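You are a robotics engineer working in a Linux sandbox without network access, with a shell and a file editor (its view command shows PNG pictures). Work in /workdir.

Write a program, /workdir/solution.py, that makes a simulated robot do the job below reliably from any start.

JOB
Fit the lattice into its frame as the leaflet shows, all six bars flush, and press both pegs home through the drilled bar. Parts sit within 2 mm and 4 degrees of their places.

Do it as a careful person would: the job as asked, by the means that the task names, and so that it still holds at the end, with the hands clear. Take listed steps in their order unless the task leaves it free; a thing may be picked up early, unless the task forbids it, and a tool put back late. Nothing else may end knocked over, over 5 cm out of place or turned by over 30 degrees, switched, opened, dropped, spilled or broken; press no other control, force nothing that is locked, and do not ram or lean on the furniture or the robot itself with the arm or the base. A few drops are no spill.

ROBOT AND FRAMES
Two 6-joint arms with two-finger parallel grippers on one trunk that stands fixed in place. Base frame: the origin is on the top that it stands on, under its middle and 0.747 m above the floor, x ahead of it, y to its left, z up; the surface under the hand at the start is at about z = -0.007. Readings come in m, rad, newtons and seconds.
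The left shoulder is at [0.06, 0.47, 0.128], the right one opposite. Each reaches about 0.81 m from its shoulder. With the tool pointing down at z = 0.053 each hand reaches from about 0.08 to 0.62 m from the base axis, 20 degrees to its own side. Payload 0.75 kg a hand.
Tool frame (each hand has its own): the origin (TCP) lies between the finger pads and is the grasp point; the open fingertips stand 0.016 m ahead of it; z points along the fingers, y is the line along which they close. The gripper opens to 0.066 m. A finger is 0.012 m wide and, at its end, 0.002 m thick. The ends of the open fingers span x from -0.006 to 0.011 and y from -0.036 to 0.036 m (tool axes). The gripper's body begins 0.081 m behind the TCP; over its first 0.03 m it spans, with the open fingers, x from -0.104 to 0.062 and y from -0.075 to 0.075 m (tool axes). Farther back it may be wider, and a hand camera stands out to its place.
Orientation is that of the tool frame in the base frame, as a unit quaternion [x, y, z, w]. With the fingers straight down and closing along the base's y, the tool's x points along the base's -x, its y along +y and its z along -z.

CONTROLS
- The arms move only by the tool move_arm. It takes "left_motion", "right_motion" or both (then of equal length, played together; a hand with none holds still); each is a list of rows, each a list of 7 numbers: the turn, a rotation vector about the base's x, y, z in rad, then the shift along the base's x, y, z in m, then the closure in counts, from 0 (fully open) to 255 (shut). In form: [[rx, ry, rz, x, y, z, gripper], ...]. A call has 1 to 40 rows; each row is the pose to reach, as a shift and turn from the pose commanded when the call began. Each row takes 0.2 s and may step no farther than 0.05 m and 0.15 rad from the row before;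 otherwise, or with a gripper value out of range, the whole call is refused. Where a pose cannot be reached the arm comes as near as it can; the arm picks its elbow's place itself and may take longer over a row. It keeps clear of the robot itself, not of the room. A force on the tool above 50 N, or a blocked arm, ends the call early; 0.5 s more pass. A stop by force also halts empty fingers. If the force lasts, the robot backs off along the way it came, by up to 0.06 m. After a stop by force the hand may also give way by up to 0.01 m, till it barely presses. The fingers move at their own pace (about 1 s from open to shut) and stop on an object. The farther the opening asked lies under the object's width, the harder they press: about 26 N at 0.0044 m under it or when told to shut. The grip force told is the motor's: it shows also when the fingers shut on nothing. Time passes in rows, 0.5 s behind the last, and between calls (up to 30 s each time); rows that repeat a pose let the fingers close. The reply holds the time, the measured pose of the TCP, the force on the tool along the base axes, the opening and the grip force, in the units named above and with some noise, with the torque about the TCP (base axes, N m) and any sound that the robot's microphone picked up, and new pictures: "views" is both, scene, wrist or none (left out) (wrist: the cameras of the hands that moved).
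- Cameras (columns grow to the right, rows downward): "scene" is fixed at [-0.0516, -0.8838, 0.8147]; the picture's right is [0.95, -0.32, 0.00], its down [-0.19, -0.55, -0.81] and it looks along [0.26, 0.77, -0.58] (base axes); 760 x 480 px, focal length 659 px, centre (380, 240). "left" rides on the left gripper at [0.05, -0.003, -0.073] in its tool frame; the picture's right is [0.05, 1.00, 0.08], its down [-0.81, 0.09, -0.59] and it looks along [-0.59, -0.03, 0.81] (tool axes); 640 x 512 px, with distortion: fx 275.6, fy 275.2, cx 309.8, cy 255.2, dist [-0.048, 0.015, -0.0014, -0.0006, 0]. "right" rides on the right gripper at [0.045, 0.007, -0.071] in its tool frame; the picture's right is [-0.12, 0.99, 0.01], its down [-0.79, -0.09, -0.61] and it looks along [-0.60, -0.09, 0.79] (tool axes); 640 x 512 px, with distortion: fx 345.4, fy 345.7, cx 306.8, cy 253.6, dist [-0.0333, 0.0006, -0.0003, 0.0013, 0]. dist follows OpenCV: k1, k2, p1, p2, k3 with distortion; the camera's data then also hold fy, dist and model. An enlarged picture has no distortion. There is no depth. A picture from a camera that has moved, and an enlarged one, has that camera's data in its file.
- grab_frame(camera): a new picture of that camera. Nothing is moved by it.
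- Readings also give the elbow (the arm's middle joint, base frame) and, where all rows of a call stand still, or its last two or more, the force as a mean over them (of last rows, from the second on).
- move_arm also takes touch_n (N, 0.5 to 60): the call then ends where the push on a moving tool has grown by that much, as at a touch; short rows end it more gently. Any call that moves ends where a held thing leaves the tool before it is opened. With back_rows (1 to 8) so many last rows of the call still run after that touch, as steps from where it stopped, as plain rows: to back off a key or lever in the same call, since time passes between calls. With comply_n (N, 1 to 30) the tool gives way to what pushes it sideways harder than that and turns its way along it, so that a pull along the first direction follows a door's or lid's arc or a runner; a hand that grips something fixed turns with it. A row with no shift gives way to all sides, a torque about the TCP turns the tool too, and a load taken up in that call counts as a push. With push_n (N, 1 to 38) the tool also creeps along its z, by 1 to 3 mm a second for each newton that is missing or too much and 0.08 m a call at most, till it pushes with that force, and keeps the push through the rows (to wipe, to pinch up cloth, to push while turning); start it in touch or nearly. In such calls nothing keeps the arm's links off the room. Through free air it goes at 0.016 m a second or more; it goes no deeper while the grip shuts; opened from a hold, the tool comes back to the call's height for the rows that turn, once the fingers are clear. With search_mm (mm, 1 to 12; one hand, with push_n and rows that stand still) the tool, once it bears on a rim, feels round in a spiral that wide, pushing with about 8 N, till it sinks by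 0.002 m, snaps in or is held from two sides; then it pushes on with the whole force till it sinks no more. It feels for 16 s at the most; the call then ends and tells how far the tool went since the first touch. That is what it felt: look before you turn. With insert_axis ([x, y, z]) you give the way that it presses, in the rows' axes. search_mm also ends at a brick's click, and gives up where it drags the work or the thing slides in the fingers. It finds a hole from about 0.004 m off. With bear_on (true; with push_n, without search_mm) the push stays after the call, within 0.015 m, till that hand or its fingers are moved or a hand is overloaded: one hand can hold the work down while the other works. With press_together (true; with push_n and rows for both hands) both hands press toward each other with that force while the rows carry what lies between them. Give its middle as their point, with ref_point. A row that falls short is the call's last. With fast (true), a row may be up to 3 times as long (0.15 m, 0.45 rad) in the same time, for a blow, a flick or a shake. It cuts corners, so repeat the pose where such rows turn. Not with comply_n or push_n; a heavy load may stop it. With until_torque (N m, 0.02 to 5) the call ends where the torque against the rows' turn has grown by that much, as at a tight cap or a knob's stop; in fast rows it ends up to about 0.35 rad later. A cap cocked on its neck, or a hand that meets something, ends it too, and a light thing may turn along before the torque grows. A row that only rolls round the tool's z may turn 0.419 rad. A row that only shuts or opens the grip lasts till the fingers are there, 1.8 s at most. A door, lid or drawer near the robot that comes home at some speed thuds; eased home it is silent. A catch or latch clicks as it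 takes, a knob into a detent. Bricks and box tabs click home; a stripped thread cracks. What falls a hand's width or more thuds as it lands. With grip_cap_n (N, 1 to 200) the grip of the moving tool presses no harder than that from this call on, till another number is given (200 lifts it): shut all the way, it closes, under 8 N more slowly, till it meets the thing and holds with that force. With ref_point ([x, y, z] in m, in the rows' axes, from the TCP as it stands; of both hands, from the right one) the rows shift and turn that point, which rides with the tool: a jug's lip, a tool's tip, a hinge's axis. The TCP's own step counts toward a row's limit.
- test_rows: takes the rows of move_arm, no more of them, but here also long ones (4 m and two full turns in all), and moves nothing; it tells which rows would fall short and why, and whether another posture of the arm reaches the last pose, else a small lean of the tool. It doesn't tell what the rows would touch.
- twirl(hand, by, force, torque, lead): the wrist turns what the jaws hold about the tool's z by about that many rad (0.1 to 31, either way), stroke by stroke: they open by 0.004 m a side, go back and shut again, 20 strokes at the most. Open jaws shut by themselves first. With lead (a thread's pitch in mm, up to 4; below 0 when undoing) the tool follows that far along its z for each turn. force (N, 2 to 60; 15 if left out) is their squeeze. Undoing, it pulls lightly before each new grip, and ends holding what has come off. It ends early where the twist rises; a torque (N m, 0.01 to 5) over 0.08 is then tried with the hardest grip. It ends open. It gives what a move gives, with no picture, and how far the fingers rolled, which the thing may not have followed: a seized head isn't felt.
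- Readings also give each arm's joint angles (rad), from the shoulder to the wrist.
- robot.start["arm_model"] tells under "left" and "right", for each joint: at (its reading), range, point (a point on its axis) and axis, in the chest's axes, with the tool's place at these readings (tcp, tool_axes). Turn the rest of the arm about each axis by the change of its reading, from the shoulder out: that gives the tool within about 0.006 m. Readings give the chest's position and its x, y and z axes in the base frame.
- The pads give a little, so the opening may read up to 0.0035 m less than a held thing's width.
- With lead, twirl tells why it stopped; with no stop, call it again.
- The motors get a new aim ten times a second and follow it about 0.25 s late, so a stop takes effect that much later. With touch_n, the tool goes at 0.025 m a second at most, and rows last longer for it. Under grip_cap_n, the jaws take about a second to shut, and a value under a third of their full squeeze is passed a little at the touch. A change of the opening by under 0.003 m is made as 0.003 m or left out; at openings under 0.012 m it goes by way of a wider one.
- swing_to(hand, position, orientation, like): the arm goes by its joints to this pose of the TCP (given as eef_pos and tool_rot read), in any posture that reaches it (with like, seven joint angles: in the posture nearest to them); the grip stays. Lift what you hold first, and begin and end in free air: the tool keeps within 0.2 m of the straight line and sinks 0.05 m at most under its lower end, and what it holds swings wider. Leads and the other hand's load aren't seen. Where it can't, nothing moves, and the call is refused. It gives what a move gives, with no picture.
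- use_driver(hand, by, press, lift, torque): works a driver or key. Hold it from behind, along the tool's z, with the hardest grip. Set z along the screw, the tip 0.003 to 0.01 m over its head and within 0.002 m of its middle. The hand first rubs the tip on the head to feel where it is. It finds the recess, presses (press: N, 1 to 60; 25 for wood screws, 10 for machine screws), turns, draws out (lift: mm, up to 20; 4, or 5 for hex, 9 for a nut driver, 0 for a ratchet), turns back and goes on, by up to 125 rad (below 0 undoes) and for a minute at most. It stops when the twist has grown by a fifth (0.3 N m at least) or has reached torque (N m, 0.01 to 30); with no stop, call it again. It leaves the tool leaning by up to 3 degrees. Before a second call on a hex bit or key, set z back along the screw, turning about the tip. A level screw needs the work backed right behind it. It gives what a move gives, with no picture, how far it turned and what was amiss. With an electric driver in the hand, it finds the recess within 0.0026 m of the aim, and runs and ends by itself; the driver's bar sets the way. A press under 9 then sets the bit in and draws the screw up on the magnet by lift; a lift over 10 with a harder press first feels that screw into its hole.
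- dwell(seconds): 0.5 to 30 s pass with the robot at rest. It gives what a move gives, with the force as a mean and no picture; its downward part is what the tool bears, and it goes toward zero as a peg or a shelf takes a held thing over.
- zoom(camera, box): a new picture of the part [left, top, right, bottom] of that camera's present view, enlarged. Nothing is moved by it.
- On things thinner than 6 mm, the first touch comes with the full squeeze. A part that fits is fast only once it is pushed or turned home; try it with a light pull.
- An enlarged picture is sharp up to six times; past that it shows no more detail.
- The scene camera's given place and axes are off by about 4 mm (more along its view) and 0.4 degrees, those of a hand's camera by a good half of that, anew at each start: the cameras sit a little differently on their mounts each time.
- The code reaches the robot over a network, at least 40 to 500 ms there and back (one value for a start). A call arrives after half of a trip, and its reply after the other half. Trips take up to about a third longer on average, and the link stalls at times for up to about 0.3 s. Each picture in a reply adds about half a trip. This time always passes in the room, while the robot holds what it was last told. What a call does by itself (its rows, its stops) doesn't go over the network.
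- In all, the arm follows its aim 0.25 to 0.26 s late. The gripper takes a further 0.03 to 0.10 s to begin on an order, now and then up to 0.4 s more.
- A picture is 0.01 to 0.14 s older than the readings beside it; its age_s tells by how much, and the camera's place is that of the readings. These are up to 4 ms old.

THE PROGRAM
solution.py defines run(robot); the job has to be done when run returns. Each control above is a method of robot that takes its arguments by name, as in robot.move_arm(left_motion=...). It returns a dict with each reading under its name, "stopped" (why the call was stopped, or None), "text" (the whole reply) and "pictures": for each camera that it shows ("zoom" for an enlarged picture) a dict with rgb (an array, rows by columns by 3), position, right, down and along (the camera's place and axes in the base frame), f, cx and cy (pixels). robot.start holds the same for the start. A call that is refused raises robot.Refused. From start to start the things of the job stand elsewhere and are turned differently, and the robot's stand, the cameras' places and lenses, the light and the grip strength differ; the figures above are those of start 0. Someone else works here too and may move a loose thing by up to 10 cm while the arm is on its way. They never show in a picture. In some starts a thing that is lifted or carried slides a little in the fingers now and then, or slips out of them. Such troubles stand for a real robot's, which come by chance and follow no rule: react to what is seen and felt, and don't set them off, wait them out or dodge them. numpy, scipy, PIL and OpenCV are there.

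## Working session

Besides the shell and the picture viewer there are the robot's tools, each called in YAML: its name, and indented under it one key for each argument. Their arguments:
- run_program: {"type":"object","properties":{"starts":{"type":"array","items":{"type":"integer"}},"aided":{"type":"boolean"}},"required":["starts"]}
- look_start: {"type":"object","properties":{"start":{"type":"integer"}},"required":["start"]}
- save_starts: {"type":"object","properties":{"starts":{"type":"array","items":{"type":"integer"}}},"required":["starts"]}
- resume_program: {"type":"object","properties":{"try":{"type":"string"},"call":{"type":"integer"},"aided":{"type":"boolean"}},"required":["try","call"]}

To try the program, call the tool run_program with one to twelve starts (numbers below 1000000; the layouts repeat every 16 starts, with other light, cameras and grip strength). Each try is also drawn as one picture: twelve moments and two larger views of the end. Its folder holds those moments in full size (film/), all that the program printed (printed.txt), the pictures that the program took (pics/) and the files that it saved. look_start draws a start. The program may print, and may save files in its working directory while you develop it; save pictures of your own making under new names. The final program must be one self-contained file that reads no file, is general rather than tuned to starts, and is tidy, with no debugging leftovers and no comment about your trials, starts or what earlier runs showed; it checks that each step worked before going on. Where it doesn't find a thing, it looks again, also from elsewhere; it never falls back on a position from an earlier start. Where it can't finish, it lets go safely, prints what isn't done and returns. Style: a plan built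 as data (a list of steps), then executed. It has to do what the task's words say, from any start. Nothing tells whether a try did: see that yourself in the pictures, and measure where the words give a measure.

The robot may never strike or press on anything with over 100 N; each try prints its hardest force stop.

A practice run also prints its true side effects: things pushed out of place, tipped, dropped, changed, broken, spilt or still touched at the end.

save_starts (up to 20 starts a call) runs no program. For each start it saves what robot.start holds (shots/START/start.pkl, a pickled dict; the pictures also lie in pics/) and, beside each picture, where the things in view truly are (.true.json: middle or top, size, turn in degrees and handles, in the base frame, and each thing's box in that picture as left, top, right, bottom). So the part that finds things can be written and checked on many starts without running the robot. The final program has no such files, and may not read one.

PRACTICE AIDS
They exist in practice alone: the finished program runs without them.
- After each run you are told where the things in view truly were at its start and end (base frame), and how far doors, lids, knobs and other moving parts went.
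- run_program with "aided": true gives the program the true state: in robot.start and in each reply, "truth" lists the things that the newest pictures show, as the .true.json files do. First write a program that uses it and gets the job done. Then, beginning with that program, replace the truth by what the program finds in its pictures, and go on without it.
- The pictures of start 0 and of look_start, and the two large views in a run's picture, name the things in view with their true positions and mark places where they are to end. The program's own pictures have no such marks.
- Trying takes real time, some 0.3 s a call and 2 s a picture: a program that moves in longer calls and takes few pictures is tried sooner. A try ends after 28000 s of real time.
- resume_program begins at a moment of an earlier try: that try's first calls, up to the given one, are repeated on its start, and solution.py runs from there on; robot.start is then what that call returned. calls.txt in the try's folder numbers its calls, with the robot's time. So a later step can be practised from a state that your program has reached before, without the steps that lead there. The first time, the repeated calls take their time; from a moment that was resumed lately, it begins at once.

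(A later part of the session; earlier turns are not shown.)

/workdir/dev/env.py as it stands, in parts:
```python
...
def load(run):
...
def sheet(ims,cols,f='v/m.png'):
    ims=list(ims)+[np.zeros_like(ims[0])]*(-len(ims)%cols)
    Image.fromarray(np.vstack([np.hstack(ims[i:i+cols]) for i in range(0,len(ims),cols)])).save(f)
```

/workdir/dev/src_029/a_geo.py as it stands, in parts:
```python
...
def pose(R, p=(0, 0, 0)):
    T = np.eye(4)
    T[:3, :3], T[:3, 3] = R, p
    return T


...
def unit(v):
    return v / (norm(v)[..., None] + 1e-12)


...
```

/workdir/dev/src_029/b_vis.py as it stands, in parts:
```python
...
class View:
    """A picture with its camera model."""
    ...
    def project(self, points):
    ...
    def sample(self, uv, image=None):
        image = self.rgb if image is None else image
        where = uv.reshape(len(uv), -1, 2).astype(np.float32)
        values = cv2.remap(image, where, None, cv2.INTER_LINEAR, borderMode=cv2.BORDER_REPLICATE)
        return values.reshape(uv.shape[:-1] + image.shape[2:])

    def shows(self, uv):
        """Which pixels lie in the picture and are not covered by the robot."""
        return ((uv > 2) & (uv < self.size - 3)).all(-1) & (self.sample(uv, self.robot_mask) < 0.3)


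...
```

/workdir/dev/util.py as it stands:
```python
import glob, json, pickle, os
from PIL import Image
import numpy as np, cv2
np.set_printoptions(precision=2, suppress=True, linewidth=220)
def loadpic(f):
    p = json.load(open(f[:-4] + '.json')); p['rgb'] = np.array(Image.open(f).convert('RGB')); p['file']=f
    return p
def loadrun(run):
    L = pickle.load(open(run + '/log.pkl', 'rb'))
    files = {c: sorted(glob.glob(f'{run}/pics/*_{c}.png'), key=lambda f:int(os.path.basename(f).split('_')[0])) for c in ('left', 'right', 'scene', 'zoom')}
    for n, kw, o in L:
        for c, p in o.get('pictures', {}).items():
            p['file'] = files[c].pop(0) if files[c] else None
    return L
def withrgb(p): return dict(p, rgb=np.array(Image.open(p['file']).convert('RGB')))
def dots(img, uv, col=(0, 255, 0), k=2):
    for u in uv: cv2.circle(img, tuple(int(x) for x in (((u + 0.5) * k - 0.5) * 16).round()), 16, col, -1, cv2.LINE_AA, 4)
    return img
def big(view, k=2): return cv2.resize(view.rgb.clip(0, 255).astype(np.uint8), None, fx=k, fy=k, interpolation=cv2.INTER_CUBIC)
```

```bash
cd /workdir && cat src/e_job.py; cat dev/log.py dev/wrap.py
```

```text
# ---------------------------------------------------------------- the work

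CARRY_HEIGHT = 0.066
LEANS = np.radians([-16, -8, 0, 8, 16, 23, 30, 36])
ENDS = (np.eye(4), flat(0, 0, 0, np.pi))
PLAY_ALONG = dict.fromkeys(NAMES, 0.004) | {'brown': 0.0001, 'drilled': 0.0001}  # only notches show a shift along a bar
IN_HAND = {kind: (play, 0.001, 0.002, 0.002, 0.06, 0.006) for kind, play in PLAY_ALONG.items()}
IN_HAND['peg'] = (0.0015, 0.0015, 0.002, 0.04, 0.03, 0.001)
SEATED = 0.0065  # an end of a held bar that stands no higher than this is in its notch
SLIPS = sorted(itertools.product(range(-1, 5), range(-5, 6)), key=lambda slip: abs(slip[0]) + abs(slip[1]))
PAD, PAD_TIP = np.array([[0.002, 0, 0.008], [0.002, 0, 0.016]])  # where a bar and a peg are held, in the tool's frame
Load = namedtuple('Load', 'arm kind source hold')
HAND_OUTLINE = np.array([[x, s * y, z] for s in (-1, 0, 1) for x, y, z in (
    (0, 0.036, 0.016), (0.035, 0.082, -0.08), (-0.035, 0.082, -0.08), (0, 0.082, -0.08), (0.064, 0.012, -0.07),
    (-0.104, 0.025, -0.1), (-0.104, 0.025, -0.15), (0.035, 0.035, -0.22), (-0.035, 0.035, -0.22))])


class Job:
    """The steps of the job. Each raises Trouble where its check fails."""

    def __init__(self, robot):
        self.arms = [Arm(robot, 'left'), Arm(robot, 'right')]
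        self.bench = self.load = None
        self.out, self.looks = list(self.arms), 0

    # ---- getting about

    def ahead(self):
        """The frame's pose, turned so that its x axis points away from the robot."""
        return flat(*self.bench.frame[:3, 3], wrap(yaw_of(self.bench.frame), np.pi / 2))

    def crowding(self, arm, T, leaflet=True):
        """A cost for the hand coming near its arm's foot, the mast, or the leaflet that leans behind the frame."""
        points = apply(T, HAND_OUTLINE)
        x, y, z = points.T
        room = [(points - arm.shoulder) @ unit((T[:3, 3] - arm.shoulder) * [1, 1, 0]) - 0.05 + (z > 0.18),
                np.hypot(x + 0.25 * np.maximum(z - 0.08, 0), y) - np.interp(z, (0.05, 0.12), (0.05, 0.025))]
        if leaflet:
            x, y, z = apply(inv(self.ahead()), points).T
            room.append(np.maximum.reduce([self.bench.side / 2 + 0.04 + 0.45 * z - x, np.abs(y) - 0.3, z - 0.27]))
        return (max(0, 0.04 - np.min(room)) / 0.015) ** 2

    def travel(self, arm, goal, look=False):
        """Takes the hand to a goal, high over the parts and crossing on the robot's side."""
        here = arm.tool
        z = max(0.12, min(here[2, 3], goal[2, 3]))
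        way = [shifted(here, -here[:3, 2] * (z - here[2, 3]))] if here[2, 3] < z - 0.01 and norm(gap(goal, here)[:2]) > 0.05 else []
        if abs(goal[1, 3] - here[1, 3]) > 0.15 and goal[0, 3] > max(here[0, 3], 0.25) + 0.05:
            way.append(pose(goal[:3, :3], [max(here[0, 3], 0.25), goal[1, 3], max(z, goal[2, 3])]))
        return arm.go(*way, goal, look=look)

    def engage(self, arm):
        """Parks every arm but this one."""
        for other in self.out:
            if other is not arm:
                self.travel(other, pose(hand_turn(-0.5 * other.sign), [0.26, 0.44 * other.sign, 0.24]))
        self.out = [arm] if arm else []

    def viewpoint(self, arm, target, distance, yaw):
        """A comfortable pose from which the camera looks down on the target."""
        def option(lean):
            x, y, _ = unit((target - arm.shoulder) * [1, 1, 0])
            R = turn(np.array([y, -x, 0]) * lean) @ hand_turn(yaw, -0.35)
            return pose(R, target - R @ apply(arm.lens, distance * unit(np.array([0, -0.15, 1]))))
        return option(min(np.arange(0.1, 0.8, 0.05), key=lambda lean: arm.strain(option(lean)) + 3 * lean))

    def look_at(self, arm, T, yaw, distance=0.29):
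        self.engage(arm)
        arm.jaws = FULL_OPENING
        return self.travel(arm, self.viewpoint(arm, T[:3, 3], distance, yaw), look=True)

    # ---- looking

    def scan(self, arm):
        """Pictures of this arm's half of the table, from the outside inward, each time from a new line."""
        self.engage(arm)
        arm.jaws = FULL_OPENING
        dx, dy = ((0, 0), (0.035, -0.04), (-0.025, 0.04))[self.looks % 3]
        stations = [pose(hand_turn(-arm.sign * np.pi / 2, lean), [0.27 + dx, arm.sign * (y + dy * (lean == 0)), 0.3])
                    for y, lean in ((0.62, 0), (0.48, 0), (0.35, 0), (0.22, 0), (0.13, 0.15))]
        return [self.travel(arm, T, look=True) for T in stations]

    def survey(self):
        """Finds the frame, calibrates both arms on it and finds the parts."""
        overview, sightings, frame = [], [], None
        for arm in self.arms:
            views = self.scan(arm)
            overview += views
            fits = [(view, *spot_frame(view)) for view in views[2:]]
            best = max((found for _, found, _ in fits), key=merit)
            if frame is None and best.support < 0.8:
                raise Trouble('the frame is not seen')
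            frame = flat(*best.pose[:2, 3], 0.005, yaw_of(best.pose)) if frame is None else frame
            for yaw, distance in ((2.2, 0.3), (1.5, 0.27), (0.8, 0.34), (0.1, 0.3)):
                view = arm.go(self.viewpoint(arm, frame[:3, 3], distance, -arm.sign * yaw), look=True)
                fits.append((view, *spot_frame(view)))
            say('sightings', np.round([f[1].support for f in fits], 2))
            fits = [(view, found, side) for view, found, side in fits if found.support > 0.8]
            if len(fits) < 4:
                raise Trouble(f'the {arm.name} camera does not see the frame well')
            for view, found, side in fits:
                quarters = np.round((yaw_of(frame) - yaw_of(found.pose)) / (np.pi / 2))
                seen = inv(view.pose) @ found.pose @ flat(0, 0, 0, quarters * np.pi / 2)
                sightings.append((view, pose(seen[:3, :3], seen[:3, 3] / side), found.cov))
        frame, side = calibrate(self.arms, sightings, frame, 0.24)
        close = [view for view, _, _ in sightings]
        for view in overview + close:
            view.pose = view.arm.camera(view.joints)[0]
        say('side', round(side, 4), [(a.bias, a.mount) for a in self.arms], frame)
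        self.bench = Bench(frame, side, close)
        self.bench.take_stock(overview)

    # ---- taking and leaving

    def grasp(self, arm, kind, T, hold):
        """Goes down on a part from close above and grips it. Gives the hold as it turned out."""
        arm.go(T @ hold @ flat(0, 0, -0.018), step=0.006)
        for near_enough in (0.003, 0.004, 0.005):
            arm.go(T @ hold, step=0.006)
            say('grasp', gap(arm.tool, T @ hold) * 1e3)
            if norm(gap(arm.tool, T @ hold)[:3]) < near_enough:
                break
        else:
            raise Trouble(f'the hand does not get to the {NAMES[kind]}')
        arm.grip(0)
        if abs(arm.opening + 0.001 - 2 * self.bench.shapes[kind].half[1]) > 0.0035:
            raise Trouble(f'the hand has no proper grip on the {NAMES[kind]}')
        x, _, z = apply(inv(T), arm.tool[:3, 3])
        return pose(hold[:3, :3], [x, 0, z])

    def in_hand(self, others=(), enough=0.92):
        """The tool's pose on the held part, from the arm's latest picture.

        The part may have slid or pivoted: ever larger slips are tried, till one has enough support.
        """
        arm, kind, _, hold = self.load
        reach, pad = (0.003, PAD_TIP) if kind == 'peg' else (0.006, PAD)
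        best, best_rating = None, -1
        for slide, pivot in SLIPS:
            guess = arm.tool @ about(pad, [0, 0.08 * pivot, 0]) @ inv(hold) @ flat(0, 0, 0.004 * slide)
            found = fit(self.bench.shapes[kind], guess, [arm.view], IN_HAND[kind], others, reach, tinted=False)
            rating = found.support * (1 - 2 * (abs(slide) + abs(pivot)) / max(found.count, 1))
            if rating > best_rating:
                best, best_rating = found, rating
            if best.support > enough:
                break
        say('held', best, arm.tool @ inv(hold))
        if best_rating < 0.55 or arm.opening < 0.003:
            raise Trouble(f'the {NAMES[kind]} is not seen in the hand')
        self.load = self.load._replace(hold=inv(best.pose) @ arm.tool)
        return self.load.hold

    def let_go(self, arm):
        arm.go(raised(arm.tool, 0.0005), touching=True)
        arm.grip(min(arm.opening + 0.011, FULL_OPENING))
        arm.go(raised(arm.tool, 0.04), step=0.01)

    def put_down(self, T):
        arm, _, _, hold = self.load
        here = arm.tool @ inv(hold)
        arm.go(flat(*here[:2, 3], T[2, 3] + CARRY_HEIGHT, yaw_of(here)) @ hold, step=0.01, touching=True)
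        arm.go(*[S @ hold for S in self.bar_route(T, here)[-2::-1]], step=0.02)
        for z in (0.035, 0.02, 0.013):
            arm.go(arm.steer(raised(T, z) @ hold, T[:3, 3]), step=0.005)
        arm.go(arm.steer(T @ hold, T[:3, 3]), step=0.003, push=2)
        self.let_go(arm)

    # ---- bars

    def bar_hold(self, lean):
        """The tool's pose on a bar: near its middle, but clear of the bar that crosses there."""
        bench = self.bench
        return pose(hand_turn(0, lean), [-0.085 * bench.side - 0.012 * np.sin(lean), 0, bench.height / 2 + 0.001])

    def bar_route(self, A, B):
        """A bar's poses between two places: drawn back from the leaflet, and round the arm's foot."""
        ahead, half = self.ahead(), self.bench.side / 2
        A, B = raised(A, CARRY_HEIGHT), raised(B, CARRY_HEIGHT)
        x, y, _ = A[:3, 3]
        lane = min(x, ahead[0, 3] - 0.01 - max(0, np.tan(yaw_of(ahead)) * (y - ahead[1, 3])))
        by_foot = abs(y) > 0.37
        lane = max(lane, 0.16 + half) if by_foot else lane
        along = A[:3, 0] / A[0, 0] if abs(A[0, 0]) > 0.8 else np.array([1.0, 0, 0])
        back = shifted(A, along * (lane - x))
        return [A, back] + [shifted(back, [0, np.sign(y) * 0.36 - back[1, 3], 0])] * int(by_foot) + [B]

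    def plan_bar(self, T, goal):
        """The easiest way to take a bar from T to the goal: (cost, arm, hold, T, goal), ends chosen."""
        options = []
        for arm, lean, a, b in itertools.product(self.arms, LEANS, ENDS, ENDS):
            hold = self.bar_hold(lean)
            first, last = T @ a @ hold, goal @ b @ hold
            cost = 3 * lean ** 2 + abs(lean) + 0.3 * abs(sum(arm.bearings(first)) - sum(arm.bearings(last)))
            cost += max(arm.strain(S @ hold) for S in self.bar_route(T @ a, goal @ b))
            cost += self.crowding(arm, last) + 2 * self.crowding(arm, first, leaflet=False)
            options.append((cost, arm, hold, T @ a, goal @ b))
        return min(options, key=lambda option: option[0])

    def pick_bar(self, arm, kind, T, hold):
        """Measures a bar from above and from close by, and lifts it. Gives its pose and the hold."""
        def checked(found):
            say('bar', found, T)
            if merit(found) < 0.75:
                raise Trouble(f'the {NAMES[kind]} is not where it was')
            return found.pose if spread is PROPPED else flat(*found.pose[:3, 3], yaw_of(found.pose))

        bench, shape = self.bench, self.bench.shapes[kind]
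        spread = PROPPED if bench.is_propped(T) else ON_TABLE
        whole = self.look_at(arm, T, yaw_of(T @ hold))
        T = checked(fit_along(shape, T, [whole], spread, bench.surroundings(T)))
        if kind in BARS:
            bench.examined.append(Part(bench.sort_of(T, [whole]), T))
            if bench.examined[-1].kind != kind:
                raise Trouble(f'that is not a {NAMES[kind]}')
        arm.jaws = 2 * shape.half[1] + 0.014
        close = arm.go(T @ hold @ flat(0, 0, -0.038), step=0.02, look=True)
        T = checked(fit(shape, T, [close], (PLAY_ALONG[kind], *spread[1:]), bench.surroundings(T), tinted=False))
        self.load = Load(arm, kind, T, self.grasp(arm, kind, T, hold))
        bench.take(T)
        arm.go(raised(T, 0.03) @ self.load.hold, step=0.01)
        return T, self.load.hold

    def push_bar(self, arm, stages):
        """Takes the hand through these poses and pushes the bar down. Gives the bar's pose as then seen."""
        arm.go(*stages, step=0.002, push=9, look=True)
        T = arm.tool @ inv(self.in_hand([(self.bench.panel(), self.bench.frame)]))
        say('ends', self.bench.proud(T) * 1e3)
        return T

    def sweep_bar(self, arm, T, seat):
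        """With one end of the bar in, slides the other to and fro on its rail, so that it finds its notch."""
        level = self.bench.frame @ seat
        level = level @ flat(apply(inv(level), T[:3, 3])[0], 0, 0)
        pivot = min(self.bench.ends(T), key=lambda end: end[2])
        say('sweep')
        return self.push_bar(arm, [about(pivot, [0, 0, swing]) @ level @ self.load.hold for swing in (0, 0.04, -0.04, 0)])

    def seat_bar(self, arm, kind, seat):
        """Lowers one end into its notch, slides its shoulder against the rail and lets the other end down."""
        def tipped(end, pitch, slide, z):
            corner = np.array([end * (0.5 - LAP) * bench.side, 0, -height / 2])
            return bench.frame @ seat @ flat(end * slide, 0, z) @ about(corner, [0, end * pitch, 0]) @ hold

        def cost(end):
            drift = end * (bench.frame[:3, 3] - bench.origin) @ (bench.frame @ seat)[:3, 0]
            return min(arm.strain(tipped(end, pitch, 0, height)), 9) + 60 * drift + 2 * tried.count(end)

        bench, height, tried, first_hold = self.bench, self.bench.height, [], self.load.hold
        pitch, slide = (0.12, 0.003) if kind == 'pale' else (0.2, 0.0045)
        for _ in range(6):
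            hold = self.in_hand()
            bench.follow_frame(arm.view, [(bench.shapes[kind], arm.tool @ inv(hold))])
            end, low = min((-1, 1), key=cost), height / 2 - 0.007
            arm.go(tipped(end, pitch, -slide, height + 0.014), step=0.008)
            for z in (0.007, 0.004, 0.003, 0.002):
                over = tipped(end, pitch, -slide, height + z)
                trim = arm.steer(over, (over @ inv(hold))[:3, 3]) @ inv(over)
                arm.go(trim @ over, step=0.003)
                aside = apply(inv(bench.frame @ seat), bench.ends(arm.tool @ inv(hold)))[:, 1]
                say('over', end, aside * 1e3, gap(arm.tool, over) * 1e3)
                if z < 0.005 and np.abs(aside).max() < 0.0005:
                    break
            T = self.push_bar(arm, [trim @ tipped(end, *stage) for stage in (
                (pitch, -slide, low), (0.62 * pitch, 0.7 * slide, low - 0.0005), (0, slide, low - 0.0015), (0, slide, 0))])
            if bench.proud(T).min() < SEATED < bench.proud(T).max():
                T = self.sweep_bar(arm, T, seat)
            if bench.proud(T).max() < SEATED:
                return
            tried.append(end)
            slide += 0.001
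            if first_hold[2, 3] - self.load.hold[2, 3] > 0.005:
                say('regrasp')
                self.let_go(arm)
                self.load = self.load._replace(hold=self.grasp(arm, kind, T, first_hold))
            arm.go(raised(arm.tool, height), step=0.006, touching=True)
< truncated lines 278-338 >
...ad(taker, kind, raised(self.load.source, 0.004), self.grasp(taker, kind, T, hold))
        finally:
            idle = giver if self.load.arm is taker else taker
            idle.grip(0.045)
            idle.go(idle.tool @ flat(0, 0, -0.08), step=0.015)
            self.engage(self.load.arm)

    def fetch_toppled_bar(self, kind, T, goal):
        """Picks a bar that lies on its side, passes it to the other hand the right way up, and carries it over its goal."""
        bench, picks, fits = self.bench, [], []
        for arm, lean, end in itertools.product(self.arms, LEANS[LEANS > 0.2], ENDS):
            hold = end @ pose(hand_turn(0, lean), [-0.17 * bench.side, 0, WIDTH * bench.side / 2 + 0.005])
            picks.append((self.effort(arm, T @ hold) + lean, arm, hold, end))
            fits.append((self.effort(arm, goal @ end @ self.bar_hold(lean)) + lean, arm, self.bar_hold(lean), goal @ end))
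        first, giver, grip, end = min(picks, key=lambda option: option[0])
        second, taker, hold, goal = min((option for option in fits if option[1] is not giver), key=lambda option: option[0])
        say('plan', 'toppled', giver.name, round(first + second, 2), np.degrees(np.arcsin(hold[0, 2])).round())
        if first + second == np.inf:
            raise Trouble(f'the {NAMES[TOPPLED + kind]} is out of reach')
        upright = pose(turn([-np.pi / 2, 0, 0])) @ end @ ENDS[1]
        meeting = self.meeting_place([(giver, inv(upright) @ grip), (taker, hold)])
        T, grip = self.pick_bar(giver, TOPPLED + kind, T, grip)
        way = self.bar_route(T, meeting)[:-1]
        giver.go(*[S @ grip for S in way + [raised(way[-1], 0.05), meeting @ inv(upright)]], step=0.02, look=True)
        self.take_over(taker, kind, giver.tool @ inv(self.in_hand()) @ upright, hold)
        taker.go(*[raised(goal, z) @ self.load.hold for z in (2 * CARRY_HEIGHT, CARRY_HEIGHT)], step=0.02, look=True)
        return goal

    def fit_bar(self, kind, count):
        """Fits a bar of this kind, so that count of them are in. Fallen bars come first, then the leftmost."""
        bench = self.bench
        if bench.count(kind) >= count:
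            return
        state, T = max(bench.stock(kind), key=lambda p: p.pose[1, 3] + 2 * (p.kind != kind or bench.is_propped(p.pose)))
        side, fetch = (1, self.fetch_bar) if state == kind else (-np.sign(T[1, 3]), self.fetch_toppled_bar)
        place = max(bench.open_places(kind), key=lambda p: side * bench.goal(p)[1, 3])
        goal = fetch(kind, T, bench.goal(place))
        arm = self.load.arm
        self.seat_bar(arm, kind, inv(bench.frame) @ goal)
        self.let_go(arm)
        if not any(bench.confirm(place, self.look_at(arm, bench.frame, -arm.sign * yaw)) for yaw in (1.4, 0.5, 2.2)):
            raise Trouble(f'the {NAMES[kind]} is not flush')

    # ---- pegs

    def peg_hold(self, lean):
        """The tool's pose on a peg: so near its top that the fingertips still clear the bar when it is home."""
        return pose(hand_turn(0, lean), [0, 0, self.bench.shapes['peg'].half[2] - 0.004]) @ flat(-0.002, 0, -0.015)

    def turn_round(self, arm, T, hold):
        """A peg can be held from any side: (cost, T turned to the easiest side)."""
        bearing = np.arctan2(*(T[:3, 3] - arm.shoulder)[1::-1])
        ways = [(flat(*T[:3, 3], bearing + a), a) for a in np.radians(np.arange(-135, 136, 15))]
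        return min(((arm.strain(raised(S, 0.03) @ hold) + self.crowding(arm, S @ hold) + 0.1 * a * a, S) for S, a in ways),
                   key=lambda option: option[0])

    def plan_peg(self, T, goal):
        options = []
        for arm, lean in itertools.product(self.arms, np.radians([2, 10, 18, 26, 33, 40])):
            hold = self.peg_hold(lean)
            (one, first), (two, last) = self.turn_round(arm, T, hold), self.turn_round(arm, goal, hold)
            options.append((one + two + 3 * (lean - 0.2) ** 2, arm, hold, first, last))
        return min(options, key=lambda option: option[0])

    def pick_peg(self, arm, T, hold):
        """Measures a peg in its block, twice, and draws it out. Gives its pose and the hold."""
        def checked(block, view):
            say('block', block, bench.block[0][1])
            guess = bench.move_block(block.pose) @ T
            peg = bench.fit_peg(guess, view, block.pose, reach=0.002, tinted=False)
            say('peg', peg, guess)
            if block.support < 0.7 or view is not whole and peg.support < 0.55:
                raise Trouble('the peg is not where it was')
            return flat(*peg.pose[:3, 3], yaw_of(T))

        bench, shape = self.bench, self.bench.shapes['block']
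        whole = self.look_at(arm, bench.block[0][1], yaw_of(T), 0.2)
        T = checked(fit_along(shape, bench.block[0][1], [whole], ON_TABLE), whole)
        arm.jaws = 0.022
        close = arm.go(T @ hold @ flat(0, 0, -0.03), step=0.02, look=True)
        T = checked(fit(shape, bench.block[0][1], [close], ON_TABLE, tinted=False), close)
        self.load = Load(arm, 'peg', T, self.grasp(arm, 'peg', T, hold))
        bench.take(T)
        arm.go(raised(T, 0.03) @ self.load.hold, step=0.005, touching=True)
        return T, self.load.hold

    def enter_hole(self, arm, seat):
        """Brings the held peg's foot over its hole and pushes it in till it is fast."""
        def foot():
            return apply(arm.tool @ inv(hold), [0, 0, -half]) - mouth

        bench, half = self.bench, self.bench.shapes['peg'].half[2]
        offsets = 0.0015 * np.array([(0, 0), (0, 0), (1, 0), (-1, 0), (0, 1), (0, -1), (2, 0), (-2, 0)])
        for misses, offset in enumerate(offsets):
            arm.go(raised(bench.frame @ seat, bench.height + 0.02) @ self.load.hold, step=0.005, look=True)
            hold = self.in_hand(enough=0.92 if misses else 0.6)
            bench.follow_frame(arm.view)
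            over = bench.frame @ seat @ flat(*offset, bench.height)
            mouth = apply(over, [0, 0, -half])
            for z in (0.008, 0.005, 0.003, 0.002, 0.0015, 0.001):
                arm.go(arm.steer(raised(over, z) @ hold, mouth), step=0.0015)
                say('over', foot() * 1e3)
                if z <= 0.003 and norm(foot()[:2]) < 0.0007:
                    break
            arm.go(arm.steer(raised(over, -0.008) @ hold, mouth), step=0.001, touching=True)
            say('in', foot() * 1e3, arm.force)
            if foot()[2] < -0.004:
                arm.go(arm.steer(raised(over, 0.006 - bench.height) @ hold, mouth), step=0.002, push=4)
                say('sunk', foot() * 1e3, arm.force)
                if foot()[2] < -0.01:
                    return arm.press(36, lambda: arm.heard_snap or foot()[2] < -bench.height - 0.004)
            arm.go(raised(arm.tool, 0.02), step=0.003, touching=True)
        raise Trouble('the peg does not go in')

    def set_peg(self, count):
        """Stands a peg in a hole of the drilled bar, so that count of them are in."""
        bench = self.bench
        if bench.count('peg') >= count:
            return
        place = max(bench.open_places('peg'), key=lambda p: norm(bench.goal(p)[:3, 3] - self.arms[0].shoulder))
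        plans = [self.plan_peg(part.pose, bench.goal(place)) for part in bench.stock('peg')]
        cost, arm, hold, T, goal = min(plans, key=lambda plan: plan[0])
        say('plan', 'peg', arm.name, round(cost, 2), np.degrees(np.arccos(-hold[2, 2])).round(), np.degrees([yaw_of(T), yaw_of(goal)]))
        if cost == np.inf:
            raise Trouble('the peg is out of reach')
        T, hold = self.pick_peg(arm, T, hold)
        for listener in self.arms:
            listener.heard_snap = False
        seat = inv(bench.frame) @ goal
        bench.follow_frame(arm.go(raised(T, 0.05) @ hold, raised(goal, CARRY_HEIGHT) @ hold, step=0.02, look=True))
        self.in_hand(enough=0.6)
        self.enter_hole(arm, seat)
        self.let_go(arm)
        bench.filled.append(place)

    def press_peg(self, count):
        """Presses the latest peg with the shut fingertips, harder and harder, till it snaps home."""
        def snapped():
            return any(arm.heard_snap for arm in self.arms)

        self.set_peg(count)
        bench, place, options = self.bench, self.bench.filled[-1], []
        top = bench.shapes['peg'].half * [0, 0, 1]
        for arm, lean in itertools.product(self.arms, LEANS):
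            hold = pose(hand_turn(0, lean), top) @ flat(-0.002, 0, -SHUT_FINGERTIP)
            cost, T = self.turn_round(arm, bench.goal(place), hold)
            options.append((cost + 3 * abs(lean) + 0.4 * (arm not in self.out), arm, inv(bench.frame) @ T @ hold))
        cost, arm, home = min(options, key=lambda option: option[0])
        say('plan', 'press', arm.name, round(cost, 2), np.degrees(np.arccos(-home[2, 2])).round())
        self.engage(arm)
        arm.jaws = 0
        bench.follow_frame(self.travel(arm, raised(bench.frame @ home, 0.06), look=True))
        if bench.gapes(place, arm.view):
            bench.filled.remove(place)
            raise Trouble('the peg is no longer in its hole')
        off = bench.peg_top(place, arm.view) - apply(bench.goal(place), top)
        bench.follow_frame(arm.go(raised(bench.frame @ home, 0.03), step=0.01, look=True))
        T = bench.frame @ home
        for z in (0.012, 0.008, 0.005, 0.004, 0.003):
            arm.go(arm.steer(raised(shifted(T, off), z), T[:3, 3]), step=0.002)
            say('above', gap(arm.tool, shifted(T, off)) * 1e3)
            if z <= 0.005 and norm(gap(arm.tool, shifted(T, off))[:2]) < 0.001:
                break
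        with contextlib.suppress(Trouble):
            arm.go(arm.steer(shifted(T, off * [0.7, 0.7, 0]), T[:3, 3]), step=0.002, push=3)
            arm.press(44, lambda: snapped() or gap(arm.tool, T)[2] < -0.005)
            if snapped() and arm.force[2] < 18:
                arm.bear_down(6)
        rise, force = gap(arm.tool, T)[2], arm.force
        arm.go(raised(arm.tool, 0.04), step=0.008, touching=True)
        say('pressed', np.array([0, 0, rise]) * 1e3, force, snapped())
        if not snapped() or rise > 0.0055:
            raise Trouble('the peg is not home')

    # ---- ending

    def inspect(self):
        """Looks the finished panel over."""
        arm = self.arms[self.looks % 2]
        self.bench.follow_frame(self.look_at(arm, self.bench.frame, -arm.sign * 1.4))
        for place in self.bench.filled:
            if place.kind != 'peg' and not self.bench.is_flush(place, arm.view):
                raise Trouble(f'a {NAMES[place.kind]} does not look flush')

    def free_hands(self):
        """Puts back what a hand holds, and lifts the hands clear."""
        if self.load and self.load.arm.holds():
            with contextlib.suppress(Trouble):
                self.put_down(self.load.source)
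        for arm in self.out:
            if arm.tool[2, 3] < 0.09:
                self.let_go(arm)

    def start_over(self):
        """Frees the hands and looks at the whole table again."""
        self.free_hands()
        self.looks += 1
        if self.bench:
            self.bench.take_stock([view for arm in self.arms for view in self.scan(arm)])

    def withdraw(self):
        self.free_hands()
        self.engage(None)


# ---------------------------------------------------------------- the plan

Step = namedtuple('Step', 'title action arguments', defaults=[()])
PLAN = [
    Step('find the frame and the parts', Job.survey),
    Step('fit the first pale bar', Job.fit_bar, ('pale', 1)),
    Step('fit the second pale bar', Job.fit_bar, ('pale', 2)),
    Step('fit the third pale bar', Job.fit_bar, ('pale', 3)),
    Step('fit the first brown bar', Job.fit_bar, ('brown', 1)),
    Step('fit the second brown bar', Job.fit_bar, ('brown', 2)),
    Step('fit the drilled bar', Job.fit_bar, ('drilled', 1)),
    Step('set the first peg', Job.set_peg, (1,)),
    Step('press the first peg home', Job.press_peg, (1,)),
    Step('set the second peg', Job.set_peg, (2,)),
    Step('press the second peg home', Job.press_peg, (2,)),
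    Step('check that all bars are flush', Job.inspect),
]
LAST_STEP = Step('take the hands away', Job.withdraw)
ATTEMPTS = 5


def carry_out(robot, job, step):
    """Tries a step till its checks pass. Tells whether they did."""
    for attempt in range(ATTEMPTS):
        try:
            if attempt and step is not LAST_STEP:
                job.start_over()
            step.action(job, *step.arguments)
            return True
        except (Trouble, robot.Refused) as trouble:
            say('TROUBLE', trouble)
            print(f'Trying to {step.title}: {trouble}')
    return False


def run(robot):
    job = Job(robot)
    left_over = list(itertools.dropwhile(lambda step: carry_out(robot, job, step), PLAN))
    if not carry_out(robot, job, LAST_STEP):
        left_over.append(LAST_STEP)
    say('NOT' if left_over else 'DONE')
    print('Not done: ' + '; '.join(step.title for step in left_over) if left_over else 'All steps are done.')
import pickle, numpy as np
class Logged:
    def __init__(self, robot):
        self._r = robot; self.start = robot.start; self.Refused = robot.Refused
        self.log = [('start', {}, self._strip(robot.start))]
    def _strip(self, r):
        o = {k: v for k, v in r.items() if k != 'pictures'}
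        o['pictures'] = {c: {k: v for k, v in p.items() if k != 'rgb'} for c, p in r.get('pictures', {}).items()}
        return o
    def note(self, tag, **kw):
        self.log.append(('note', dict(tag=tag, **kw), {}))
    def save(self):
        pickle.dump(self.log, open('log.pkl', 'wb'))
    def __getattr__(self, name):
        f = getattr(self._r, name)
        def g(**kw):
            try:
                r = f(**kw)
            except self.Refused as e:
                self.log.append((name, kw, {'refused': str(e)})); raise
            self.log.append((name, kw, self._strip(r)))
            return r
        return g

import traceback
_LOG = None
def say(tag, *a):
    if _LOG is not None:
        _LOG.note(tag, args=[tuple(x) if isinstance(x, tuple) else str(x) if isinstance(x, Exception) else x for x in a])
    f = lambda x: np.array2string(np.asarray(x, float), precision=2 if np.abs(x).max() < 2 else 1, suppress_small=True, max_line_width=200, separator=',').replace(' ', '') if isinstance(x, np.ndarray) and x.size else str(x)
    if a and isinstance(a[0], Fit):
        d = gap(inv(a[1]) @ a[0].pose, np.eye(4)) * 1e3
        s = '%.2f/%d %s' % (a[0].support, a[0].count, f(d.round(1)))
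    elif tag == 'side': s = str(a[0])
    else: s = ' '.join(f(x) for x in a)
    line = '%d %s %s' % (sum(n != 'note' for n, _, _ in _LOG.log) - 1 if _LOG else 0, tag, s)
    if _LOG is None: print(line)
    else: open('trace.txt', 'a').write(line + '\n')
_run = run
def run(robot):
    global _LOG
    _LOG = Logged(robot)
    try:
        _run(_LOG)
    except Exception:
        print(traceback.format_exc()[-300:])
    finally:
        _LOG.save()
```

```bash
cd /workdir && sed -n 270,345p src/e_job.py; cat dev/t22.py; ls dev shots | head -150
```

```text
                return
            tried.append(end)
            slide += 0.001
            if first_hold[2, 3] - self.load.hold[2, 3] > 0.005:
                say('regrasp')
                self.let_go(arm)
                self.load = self.load._replace(hold=self.grasp(arm, kind, T, first_hold))
            arm.go(raised(arm.tool, height), step=0.006, touching=True)
            arm.go(raised(bench.frame @ seat, CARRY_HEIGHT) @ self.load.hold, step=0.012, look=True)
        raise Trouble(f'the {NAMES[kind]} does not go in')

    def pass_on(self, kind, T, goal, direct):
        """Lays a bar down nearer to the frame, where another has lain, if that makes its way easier."""
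        options = []
        for spot in self.bench.free_spots():
            first = self.plan_bar(T, spot)
            options.append((first[0] + self.plan_bar(spot, goal)[0], *first[1:]))
        cost, arm, hold, start, spot = min(options, key=lambda option: option[0], default=[np.inf] * 5)
        say('relay', round(direct, 1), round(cost, 1))
        if cost + 2 >= direct:
            return T
        self.pick_bar(arm, kind, start, hold)
        self.put_down(spot)
        self.bench.loose.append(Part(kind, spot))
        return spot

    def fetch_bar(self, kind, T, goal):
        """Picks an upright bar and carries it over its goal. Gives the goal, turned as the bar is."""
        cost, arm, hold, T, goal = self.plan_bar(T, goal)
        if cost > 5:
            cost, arm, hold, T, goal = self.plan_bar(self.pass_on(kind, T, goal, cost), goal)
        say('plan', kind, arm.name, round(cost, 2), np.degrees(np.arcsin(hold[0, 2])).round(), np.degrees([yaw_of(T), yaw_of(goal)]))
        if cost == np.inf:
            raise Trouble(f'the {NAMES[kind]} is out of reach')
        T, hold = self.pick_bar(arm, kind, T, hold)
        arm.go(*[S @ hold for S in self.bar_route(T, goal)], step=0.02, look=True)
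        return goal

    def effort(self, arm, T):
        return arm.strain(T) + self.crowding(arm, T)

    def meeting_place(self, grips):
        """Where two hands best hold a bar together. grips are their (arm, hold) pairs."""
        options = []
        for x, y, yaw, roll in itertools.product((0.21, 0.25, 0.29), (-0.06, 0, 0.06), (55, 90, 125), (-55, -35, 35, 55)):
            T = flat(x, y, 0.15, grips[0][0].sign * np.radians(yaw)) @ pose(turn([np.radians(roll), 0, 0]))
            if all((T @ hold)[2, 2] < -0.3 for _, hold in grips):
                options.append((sum(self.effort(arm, T @ hold @ flat(0, 0, -back))
                                    for arm, hold in grips for back in (0, 0.09)), T))
        cost, T = min(options, key=lambda option: option[0])
        say('meet', round(cost, 2), T[:3, 3], np.degrees(Rotation.from_matrix(T[:3, :3]).as_euler('xyz')))
        if cost == np.inf:
            raise Trouble('the hands cannot meet')
        return T

    def take_over(self, taker, kind, T, hold):
        """Takes the bar that the other hand holds at T."""
        giver, shape = self.load.arm, self.bench.shapes[kind]
        self.out, taker.jaws = [giver, taker], 0.045
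        try:
            for distance, spread in ((0.09, (0.004, 0.008, 0.008, 0.02, 0.06, 0.06)), (0.04, (0.001, *PROPPED[1:]))):
                view = taker.go(T @ hold @ flat(0, 0, -distance), look=True)
                found = max((fit(shape, T @ flat(0, y, 0), [view], spread, reach=0.008, tinted=False)
                             for y in (0, -0.006, 0.006)), key=merit)
                say('bar', found, T)
                if merit(found) < 0.6:
                    raise Trouble(f'the {NAMES[kind]} is not seen in the other hand')
                T = found.pose
            self.load = Load(taker, kind, raised(self.load.source, 0.004), self.grasp(taker, kind, T, hold))
        finally:
            idle = giver if self.load.arm is taker else taker
            idle.grip(0.045)
            idle.go(idle.tool @ flat(0, 0, -0.08), step=0.015)
            self.engage(self.load.arm)

    def fetch_toppled_bar(self, kind, T, goal):
from env import *
R=[]
for run in sorted(glob.glob('runs/029_*')+glob.glob('runs/028_*')):
  job,V=load(run); kind=None; nb=0
  for v in V:
    for n in v.notes:
        if n['tag']=='bar':
            nb+=1
            if nb==2 and kind in BARS:
                sh=make_shape(kind,job.L); T=n['args'][0][0]; sp=(0.0001,*ON_TABLE[1:])
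                xs=np.arange(-20,21)*0.005
                m=np.array([merit(fit(sh,T@flat(x,0,0),[v],(0.003,*ON_TABLE[1:]),reach=0.002,tinted=False)) for x in xs])
                near=m[19:22].max(); far=np.where(abs(xs)>0.012,m,0)
                if n['args'][0][1]>0.75: R.append((round(far.max()-near,2),run[5:],v.call,kind,round(near,2),round(xs[far.argmax()]*1e3)))
R.sort(reverse=True); print(len(R),R[:8],np.percentile([r[0] for r in R],[10,50,90]))
dev:
an1.py
an10.py
an2.py
an3.py
an4.py
an5.py
an6.py
an7.py
an8.py
an9.py
arm.py
build.sh
cal1.py
cal2.py
cal3.py
cal4.py
calls.py
crops.py
ed.py
env.py
exp1.py
exp2.py
exp3.py
exp4.py
exp5.py
exp6.py
exp7.py
expc.py
find.py
fr.pkl
fr.py
fr2.py
fr3.py
kin.py
lay.py
log.py
mont.py
pegs.py
pegs2.py
pegs3.py
rel.py
seat.py
show.py
src_016
src_018
src_020
src_029
sum.py
t1.py
t10.py
t11.py
t12.py
t13.py
t14.py
t15.py
t16.py
t17.py
t18.py
t19.py
t2.py
t20.py
t21.py
t22.py
t3.py
t4.py
t5.py
t6.py
t7.py
t8.py
t9.py
truth.py
util.py
vis.py
wrap.py

shots:
0
1
10
11
12
13
14
15
16
17
18
19
2
20
21
22
23
24
25
26
27
28
29
3
30
31
32
38
4
5
54
6
7
70
8
9
```

View /workdir/start0/pics/000_scene.png

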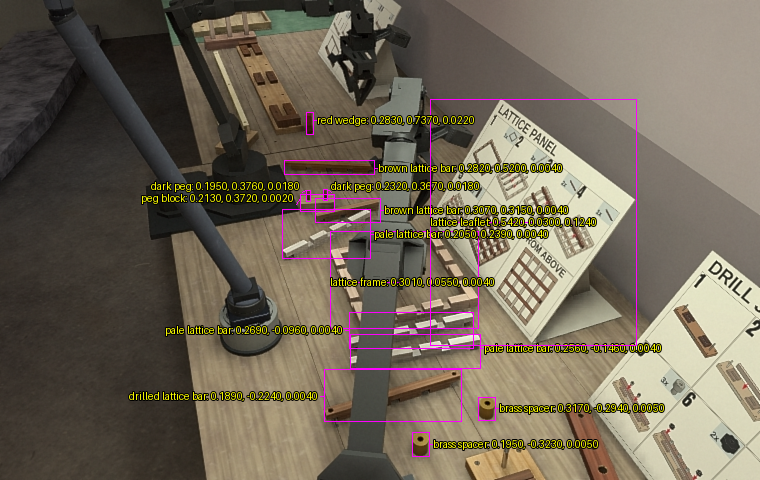

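```bash
cd /workdir && ls shots/1 shots/1/pics; python3 - <<'E'
import json
d=json.load(open('shots/1/pics/000_scene.true.json'))
print(json.dumps(d)[:1500])
print(open('shots/1/pics/000_scene.json').read()[:800])
E
cat dev/env.py; ls runs/029_start40 runs/029_start40/pics | head -40
```

```text
shots/1:
pics
start.pkl

shots/1/pics:
000_left.json
000_left.png
000_left.true.json
000_right.json
000_right.png
000_right.true.json
000_scene.json
000_scene.png
000_scene.true.json
{"time_s": 0.0, "things": [{"name": "lattice frame", "centre": [0.248, 0.004, 0.002], "size": [0.244, 0.244, 0.024], "yaw": -95.0, "tilt": 0, "foot_top_z": [-0.01, 0.014], "box": [371, 233, 471, 325]}, {"name": "pale lattice bar", "centre": [0.29, 0.164, 0.002], "size": [0.244, 0.016, 0.024], "yaw": 1.0, "tilt": 0, "foot_top_z": [-0.01, 0.014], "box": [323, 282, 403, 325]}, {"name": "pale lattice bar", "centre": [0.284, 0.236, 0.002], "size": [0.244, 0.016, 0.024], "yaw": 10.0, "tilt": 0, "foot_top_z": [-0.01, 0.014], "box": [303, 303, 392, 339]}, {"name": "pale lattice bar", "centre": [0.214, -0.246, 0.002], "size": [0.244, 0.016, 0.024], "yaw": -171.0, "tilt": 0, "foot_top_z": [-0.01, 0.014], "box": [425, 217, 505, 246]}, {"name": "brown lattice bar", "centre": [0.234, -0.19, 0.002], "size": [0.244, 0.016, 0.024], "yaw": 7.0, "tilt": 0, "foot_top_z": [-0.01, 0.014], "box": [410, 224, 489, 255]}, {"name": "drilled lattice bar", "centre": [0.441, 0.405, 0.002], "size": [0.244, 0.016, 0.024], "yaw": -171.0, "tilt": 0, "foot_top_z": [-0.01, 0.014], "box": [213, 317, 299, 356]}, {"name": "brown lattice bar", "centre": [0.288, -0.322, 0.002], "size": [0.244, 0.016, 0.024], "yaw": -11.0, "tilt": 0, "foot_top_z": [-0.01, 0.014], "box": [424, 190, 488, 230]}, {"name": "dark peg", "centre": [0.384, 0.331, 0.018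], "size": [0.008, 0.008, 0.035], "yaw": 115.0, "tilt": 0, "foot_top_z": [0.0, 0.036]}, {"name": "dark peg", "centre": [0.424, 0.34, 0.018], "size": [0.008, 0.008, 0.035], "yaw
{"position": [-0.4453, 1.1244, 1.2338], "right": [-0.8223, -0.5691, 0.0], "down": [-0.369, 0.5331, -0.7613], "along": [0.4333, -0.626, -0.6484], "f": 659.4, "cx": 380.0, "cy": 240.0, "age_s": 0.096}
import sys,time,glob; sys.path.insert(0,'/workdir/dev')
exec(''.join(open(f).read() for f in sorted(glob.glob('/workdir/src/[a-z]_*.py'))+['/workdir/dev/log.py','/workdir/dev/wrap.py']))
from util import *; from mont import mont; from lay import layout
class Fake: pass
def load(run):
    Lg=loadrun(run); r=Fake(); r.start=dict(Lg[0][2]); r.start['pictures']={c:withrgb(p) for c,p in r.start['pictures'].items()}
    job=Job(r); arms=job.arms; V=[]; k=0
    for n,kw,o in Lg[1:]:
        if n=='note' and kw['tag']=='side':
            for a,(b,m) in zip(arms,kw['args'][1]): a.bias,a.mount=b,m
            job.L,job.FT=kw['args'][0],kw['args'][2]
    for n,kw,o in Lg[1:]:
        k+=n!='note'
        if n=='note' and V: V[-1].notes.append(kw)
        for a in arms:
            if a.name in o.get('pictures',{}):
                o=dict(o,pictures={a.name:withrgb(o['pictures'][a.name])}); a.note(o); V.append(a.view); a.view.call=k; a.view.tool=a.tool; a.view.notes=[]
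    job.log=Lg
    return job,V
def loadcal(s,n='009'):
    job,V=load(f'runs/{n}_start{s}'); FT,L,c=pickle.load(open(f'runs/{n}_start{s}/cal.pkl','rb'))
    for a,(b,m) in zip(job.arms,c): a.bias,a.mount=b,m
    for v in V: v.pose=v.arm.camera(v.joints)[0]
    return job,V,FT,L
def overlay(v,items,k=2):
    im=big(v,k)
    for (sh,T),col in zip(items,[(0,255,0),(255,0,255),(0,200,255),(255,255,0)]*5): dots(im,v.project(sh.edges(T,v)[0]).clip(-999,2000),col,k)
    return im
def fakebench(L):
    b=Bench.__new__(Bench); b.side=L; b.height=HEIGHT*L; b.shapes={k:make_shape(k,L) for k in ('frame','pale','brown','drilled','block','peg')}
    b.filled=[Place(k,l) for k in('pale','brown','drilled') for l in LINES[k]]; b.loose,b.block,b.vacated=[],[],[]
    return b
def crop(v,p,r=40,k=4,pts=(),mask=False):
    c=v.project(p).round().astype(int); rgb=v.rgb.copy()
    if mask: rgb[...,2]+=90*v.robot_mask
    im=cv2.getRectSubPix(rgb.clip(0,255).astype(np.uint8),(2*r+1,2*r+1),(float(c[0]),float(c[1]))); im=cv2.resize(im,None,fx=k,fy=k,interpolation=cv2.INTER_CUBIC)
    for P,col in zip(pts,[(0,255,0),(255,0,255),(0,200,255)]):
        for u in (v.project(P)-c+r+0.5)*k: cv2.circle(im,tuple(int(x) for x in u.clip(-99,9999)),0,col,1)
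    return im
def sheet(ims,cols,f='v/m.png'):
    ims=list(ims)+[np.zeros_like(ims[0])]*(-len(ims)%cols)
    Image.fromarray(np.vstack([np.hstack(ims[i:i+cols]) for i in range(0,len(ims),cols)])).save(f)
runs/029_start40:
calls.txt
film
film.png
log.pkl
pics
printed.txt
solution.py
trace.txt

runs/029_start40/pics:
000_left.json
000_left.png
000_right.json
000_right.png
000_scene.json
000_scene.png
002_left.json
002_left.png
004_left.json
004_left.png
005_left.json
005_left.png
006_left.json
006_left.png
008_left.json
008_left.png
009_left.json
009_left.png
011_left.json
011_left.png
013_left.json
013_left.png
015_left.json
015_left.png
019_right.json
019_right.png
020_right.json
020_right.png
022_right.json
```

```bash
cd /workdir && ls runs | tr '\n' ' '; cat dev/util.py | head -40; python3 - <<'E'
import json
for s in range(4):
  d=json.load(open(f'shots/{s}/pics/000_scene.true.json'))
  print([t for t in d['things'] if 'leaflet' in t['name'] or 'frame' in t['name']])
E
```

```text
002_start7 004_start23 004_start7 005_start23 005_start39 005_start7 006_start7 007_start7 008_start7 009_start0 009_start1 009_start2 009_start3 009_start4 009_start5 009_start6 009_start8 010_start7 011_start7 012_start7 013_start7 014_start7 015_start0 015_start1 015_start2 015_start3 015_start4 015_start5 016_start10 016_start11 016_start12 016_start13 016_start14 016_start15 016_start6 016_start8 016_start9 017_start0 017_start1 017_start12 017_start14 017_start3 017_start5 017_start6 017_start7 018_start14 019_start0 019_start10 019_start14 019_start2 019_start4 019_start5 019_start8 019_start9 020_start16 020_start17 020_start18 020_start19 020_start20 020_start21 020_start22 020_start24 020_start25 020_start26 020_start27 020_start5 021_start18 021_start25 022_start18 023_start18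 024_start18 025_start16 025_start18 025_start28 025_start29 025_start3 025_start30 025_start31 025_start33 025_start34 025_start5 025_start6 025_start7 026_start5 027_start5 028_start28 028_start33 028_start35 028_start36 028_start37 028_start40 028_start41 028_start5 029_start40 029_start42 029_start43 029_start44 029_start45 029_start46 029_start47 029_start48 029_start49 029_start50 029_start51 029_start52 import glob, json, pickle, os
from PIL import Image
import numpy as np, cv2
np.set_printoptions(precision=2, suppress=True, linewidth=220)
def loadpic(f):
    p = json.load(open(f[:-4] + '.json')); p['rgb'] = np.array(Image.open(f).convert('RGB')); p['file']=f
    return p
def loadrun(run):
    L = pickle.load(open(run + '/log.pkl', 'rb'))
    files = {c: sorted(glob.glob(f'{run}/pics/*_{c}.png'), key=lambda f:int(os.path.basename(f).split('_')[0])) for c in ('left', 'right', 'scene', 'zoom')}
    for n, kw, o in L:
        for c, p in o.get('pictures', {}).items():
            p['file'] = files[c].pop(0) if files[c] else None
    return L
def withrgb(p): return dict(p, rgb=np.array(Image.open(p['file']).convert('RGB')))
def dots(img, uv, col=(0, 255, 0), k=2):
    for u in uv: cv2.circle(img, tuple(int(x) for x in (((u + 0.5) * k - 0.5) * 16).round()), 16, col, -1, cv2.LINE_AA, 4)
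    return img
def big(view, k=2): return cv2.resize(view.rgb.clip(0, 255).astype(np.uint8), None, fx=k, fy=k, interpolation=cv2.INTER_CUBIC)
[{'name': 'lattice frame', 'centre': [0.301, 0.055, 0.004], 'size': [0.226, 0.226, 0.022], 'yaw': -91.0, 'tilt': 0, 'foot_top_z': [-0.007, 0.015], 'box': [330, 231, 478, 328]}, {'name': 'lattice leaflet', 'centre': [0.542, 0.03, 0.124], 'size': [0.418, 0.192, 0.264], 'yaw': -87.0, 'tilt': 0, 'foot_top_z': [-0.007, 0.256], 'box': [430, 99, 636, 345]}]
[{'name': 'lattice frame', 'centre': [0.248, 0.004, 0.002], 'size': [0.244, 0.244, 0.024], 'yaw': -95.0, 'tilt': 0, 'foot_top_z': [-0.01, 0.014], 'box': [371, 233, 471, 325]}, {'name': 'lattice leaflet', 'centre': [0.571, -0.005, 0.128], 'size': [0.435, 0.199, 0.275], 'yaw': -91.0, 'tilt': 0, 'foot_top_z': [-0.01, 0.265], 'box': [239, 118, 388, 290]}]
[{'name': 'lattice frame', 'centre': [0.251, 0.013, 0.008], 'size': [0.239, 0.239, 0.023], 'yaw': -72.0, 'tilt': 0, 'foot_top_z': [-0.004, 0.02], 'box': [300, 205, 451, 315]}, {'name': 'lattice leaflet', 'centre': [0.552, 0.051, 0.136], 'size': [0.443, 0.203, 0.28], 'yaw': -77.0, 'tilt': 0, 'foot_top_z': [-0.004, 0.276], 'box': [180, 56, 378, 265]}]
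[{'name': 'lattice frame', 'centre': [0.317, -0.006, 0.007], 'size': [0.249, 0.249, 0.024], 'yaw': -77.0, 'tilt': 0, 'foot_top_z': [-0.005, 0.019], 'box': [340, 243, 427, 294]}, {'name': 'lattice leaflet', 'centre': [0.585, 0.108, 0.133], 'size': [0.438, 0.201, 0.277], 'yaw': -79.0, 'tilt': 0, 'foot_top_z': [-0.005, 0.271], 'box': [233, 164, 355, 292]}]
```

```bash
cd /workdir && cat > dev/t23.py <<'E'
from env import *
ims=[]
runs={}
for run in sorted(glob.glob('runs/02[0589]_*')+glob.glob('runs/01[69]_*')):
    runs[int(run.split('start')[1])%16]=run
for k in range(16):
    run=runs[k]; job,V=load(run)
    d=json.load(open(f'shots/{k}/pics/000_scene.true.json'))
    t=[t for c in('scene','left','right') for t in json.load(open(f'shots/{k}/pics/000_{c}.true.json'))['things'] if 'lattice leaflet' in t['name']][0]
    yaw=np.radians(t['yaw']); w,dp,h=t['size']; c=np.array(t['centre'])
    ex=np.array([np.cos(yaw),np.sin(yaw),0]); back=np.array([-ex[1],ex[0],0])
    o=c-back*dp/2-[0,0,h/2]; up=back*0.45*h+np.array([0,0,h])
    u,vv=np.meshgrid(np.linspace(-.55,.55,480),np.linspace(1.05,-.02,300))
    P=o+u[...,None]*w*ex+vv[...,None]*up
    best=max(V[:20],key=lambda v:v.shows(v.project(P[::10,::10])).mean()*abs(unit(v.pose[:3,3]-c)@unit(np.cross(ex,up)))**.3)
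    sc=View(loadpic(f'{run}/pics/000_scene.png'))
    a=sc.sample(sc.project(P)).clip(0,255).astype(np.uint8).copy()
    cv2.putText(a,run[5:],(5,15),0,.5,(255,0,0),1); ims.append(a)
sheet(ims,4)
E
python3 dev/t23.py
```

```text
Traceback (most recent call last):
  File "/workdir/dev/t23.py", line 9, in <module>
    t=[t for c in('scene','left','right') for t in json.load(open(f'shots/{k}/pics/000_{c}.true.json'))['things'] if 'lattice leaflet' in t['name']][0]
      ~~~~~~~~~~~~~~~~~~~~~~~~~~~~~~~~~~~~~~~~~~~~~~~~~~~~~~~~~~~~~~~~~~~~~~~~~~~~~~~~~~~~~~~~~~~~~~~~~~~~~~~~~~~~~~~~~~~~~~~~~~~~~~~~~~~~~~~~~~~~~~^^^
IndexError: list index out of range
```

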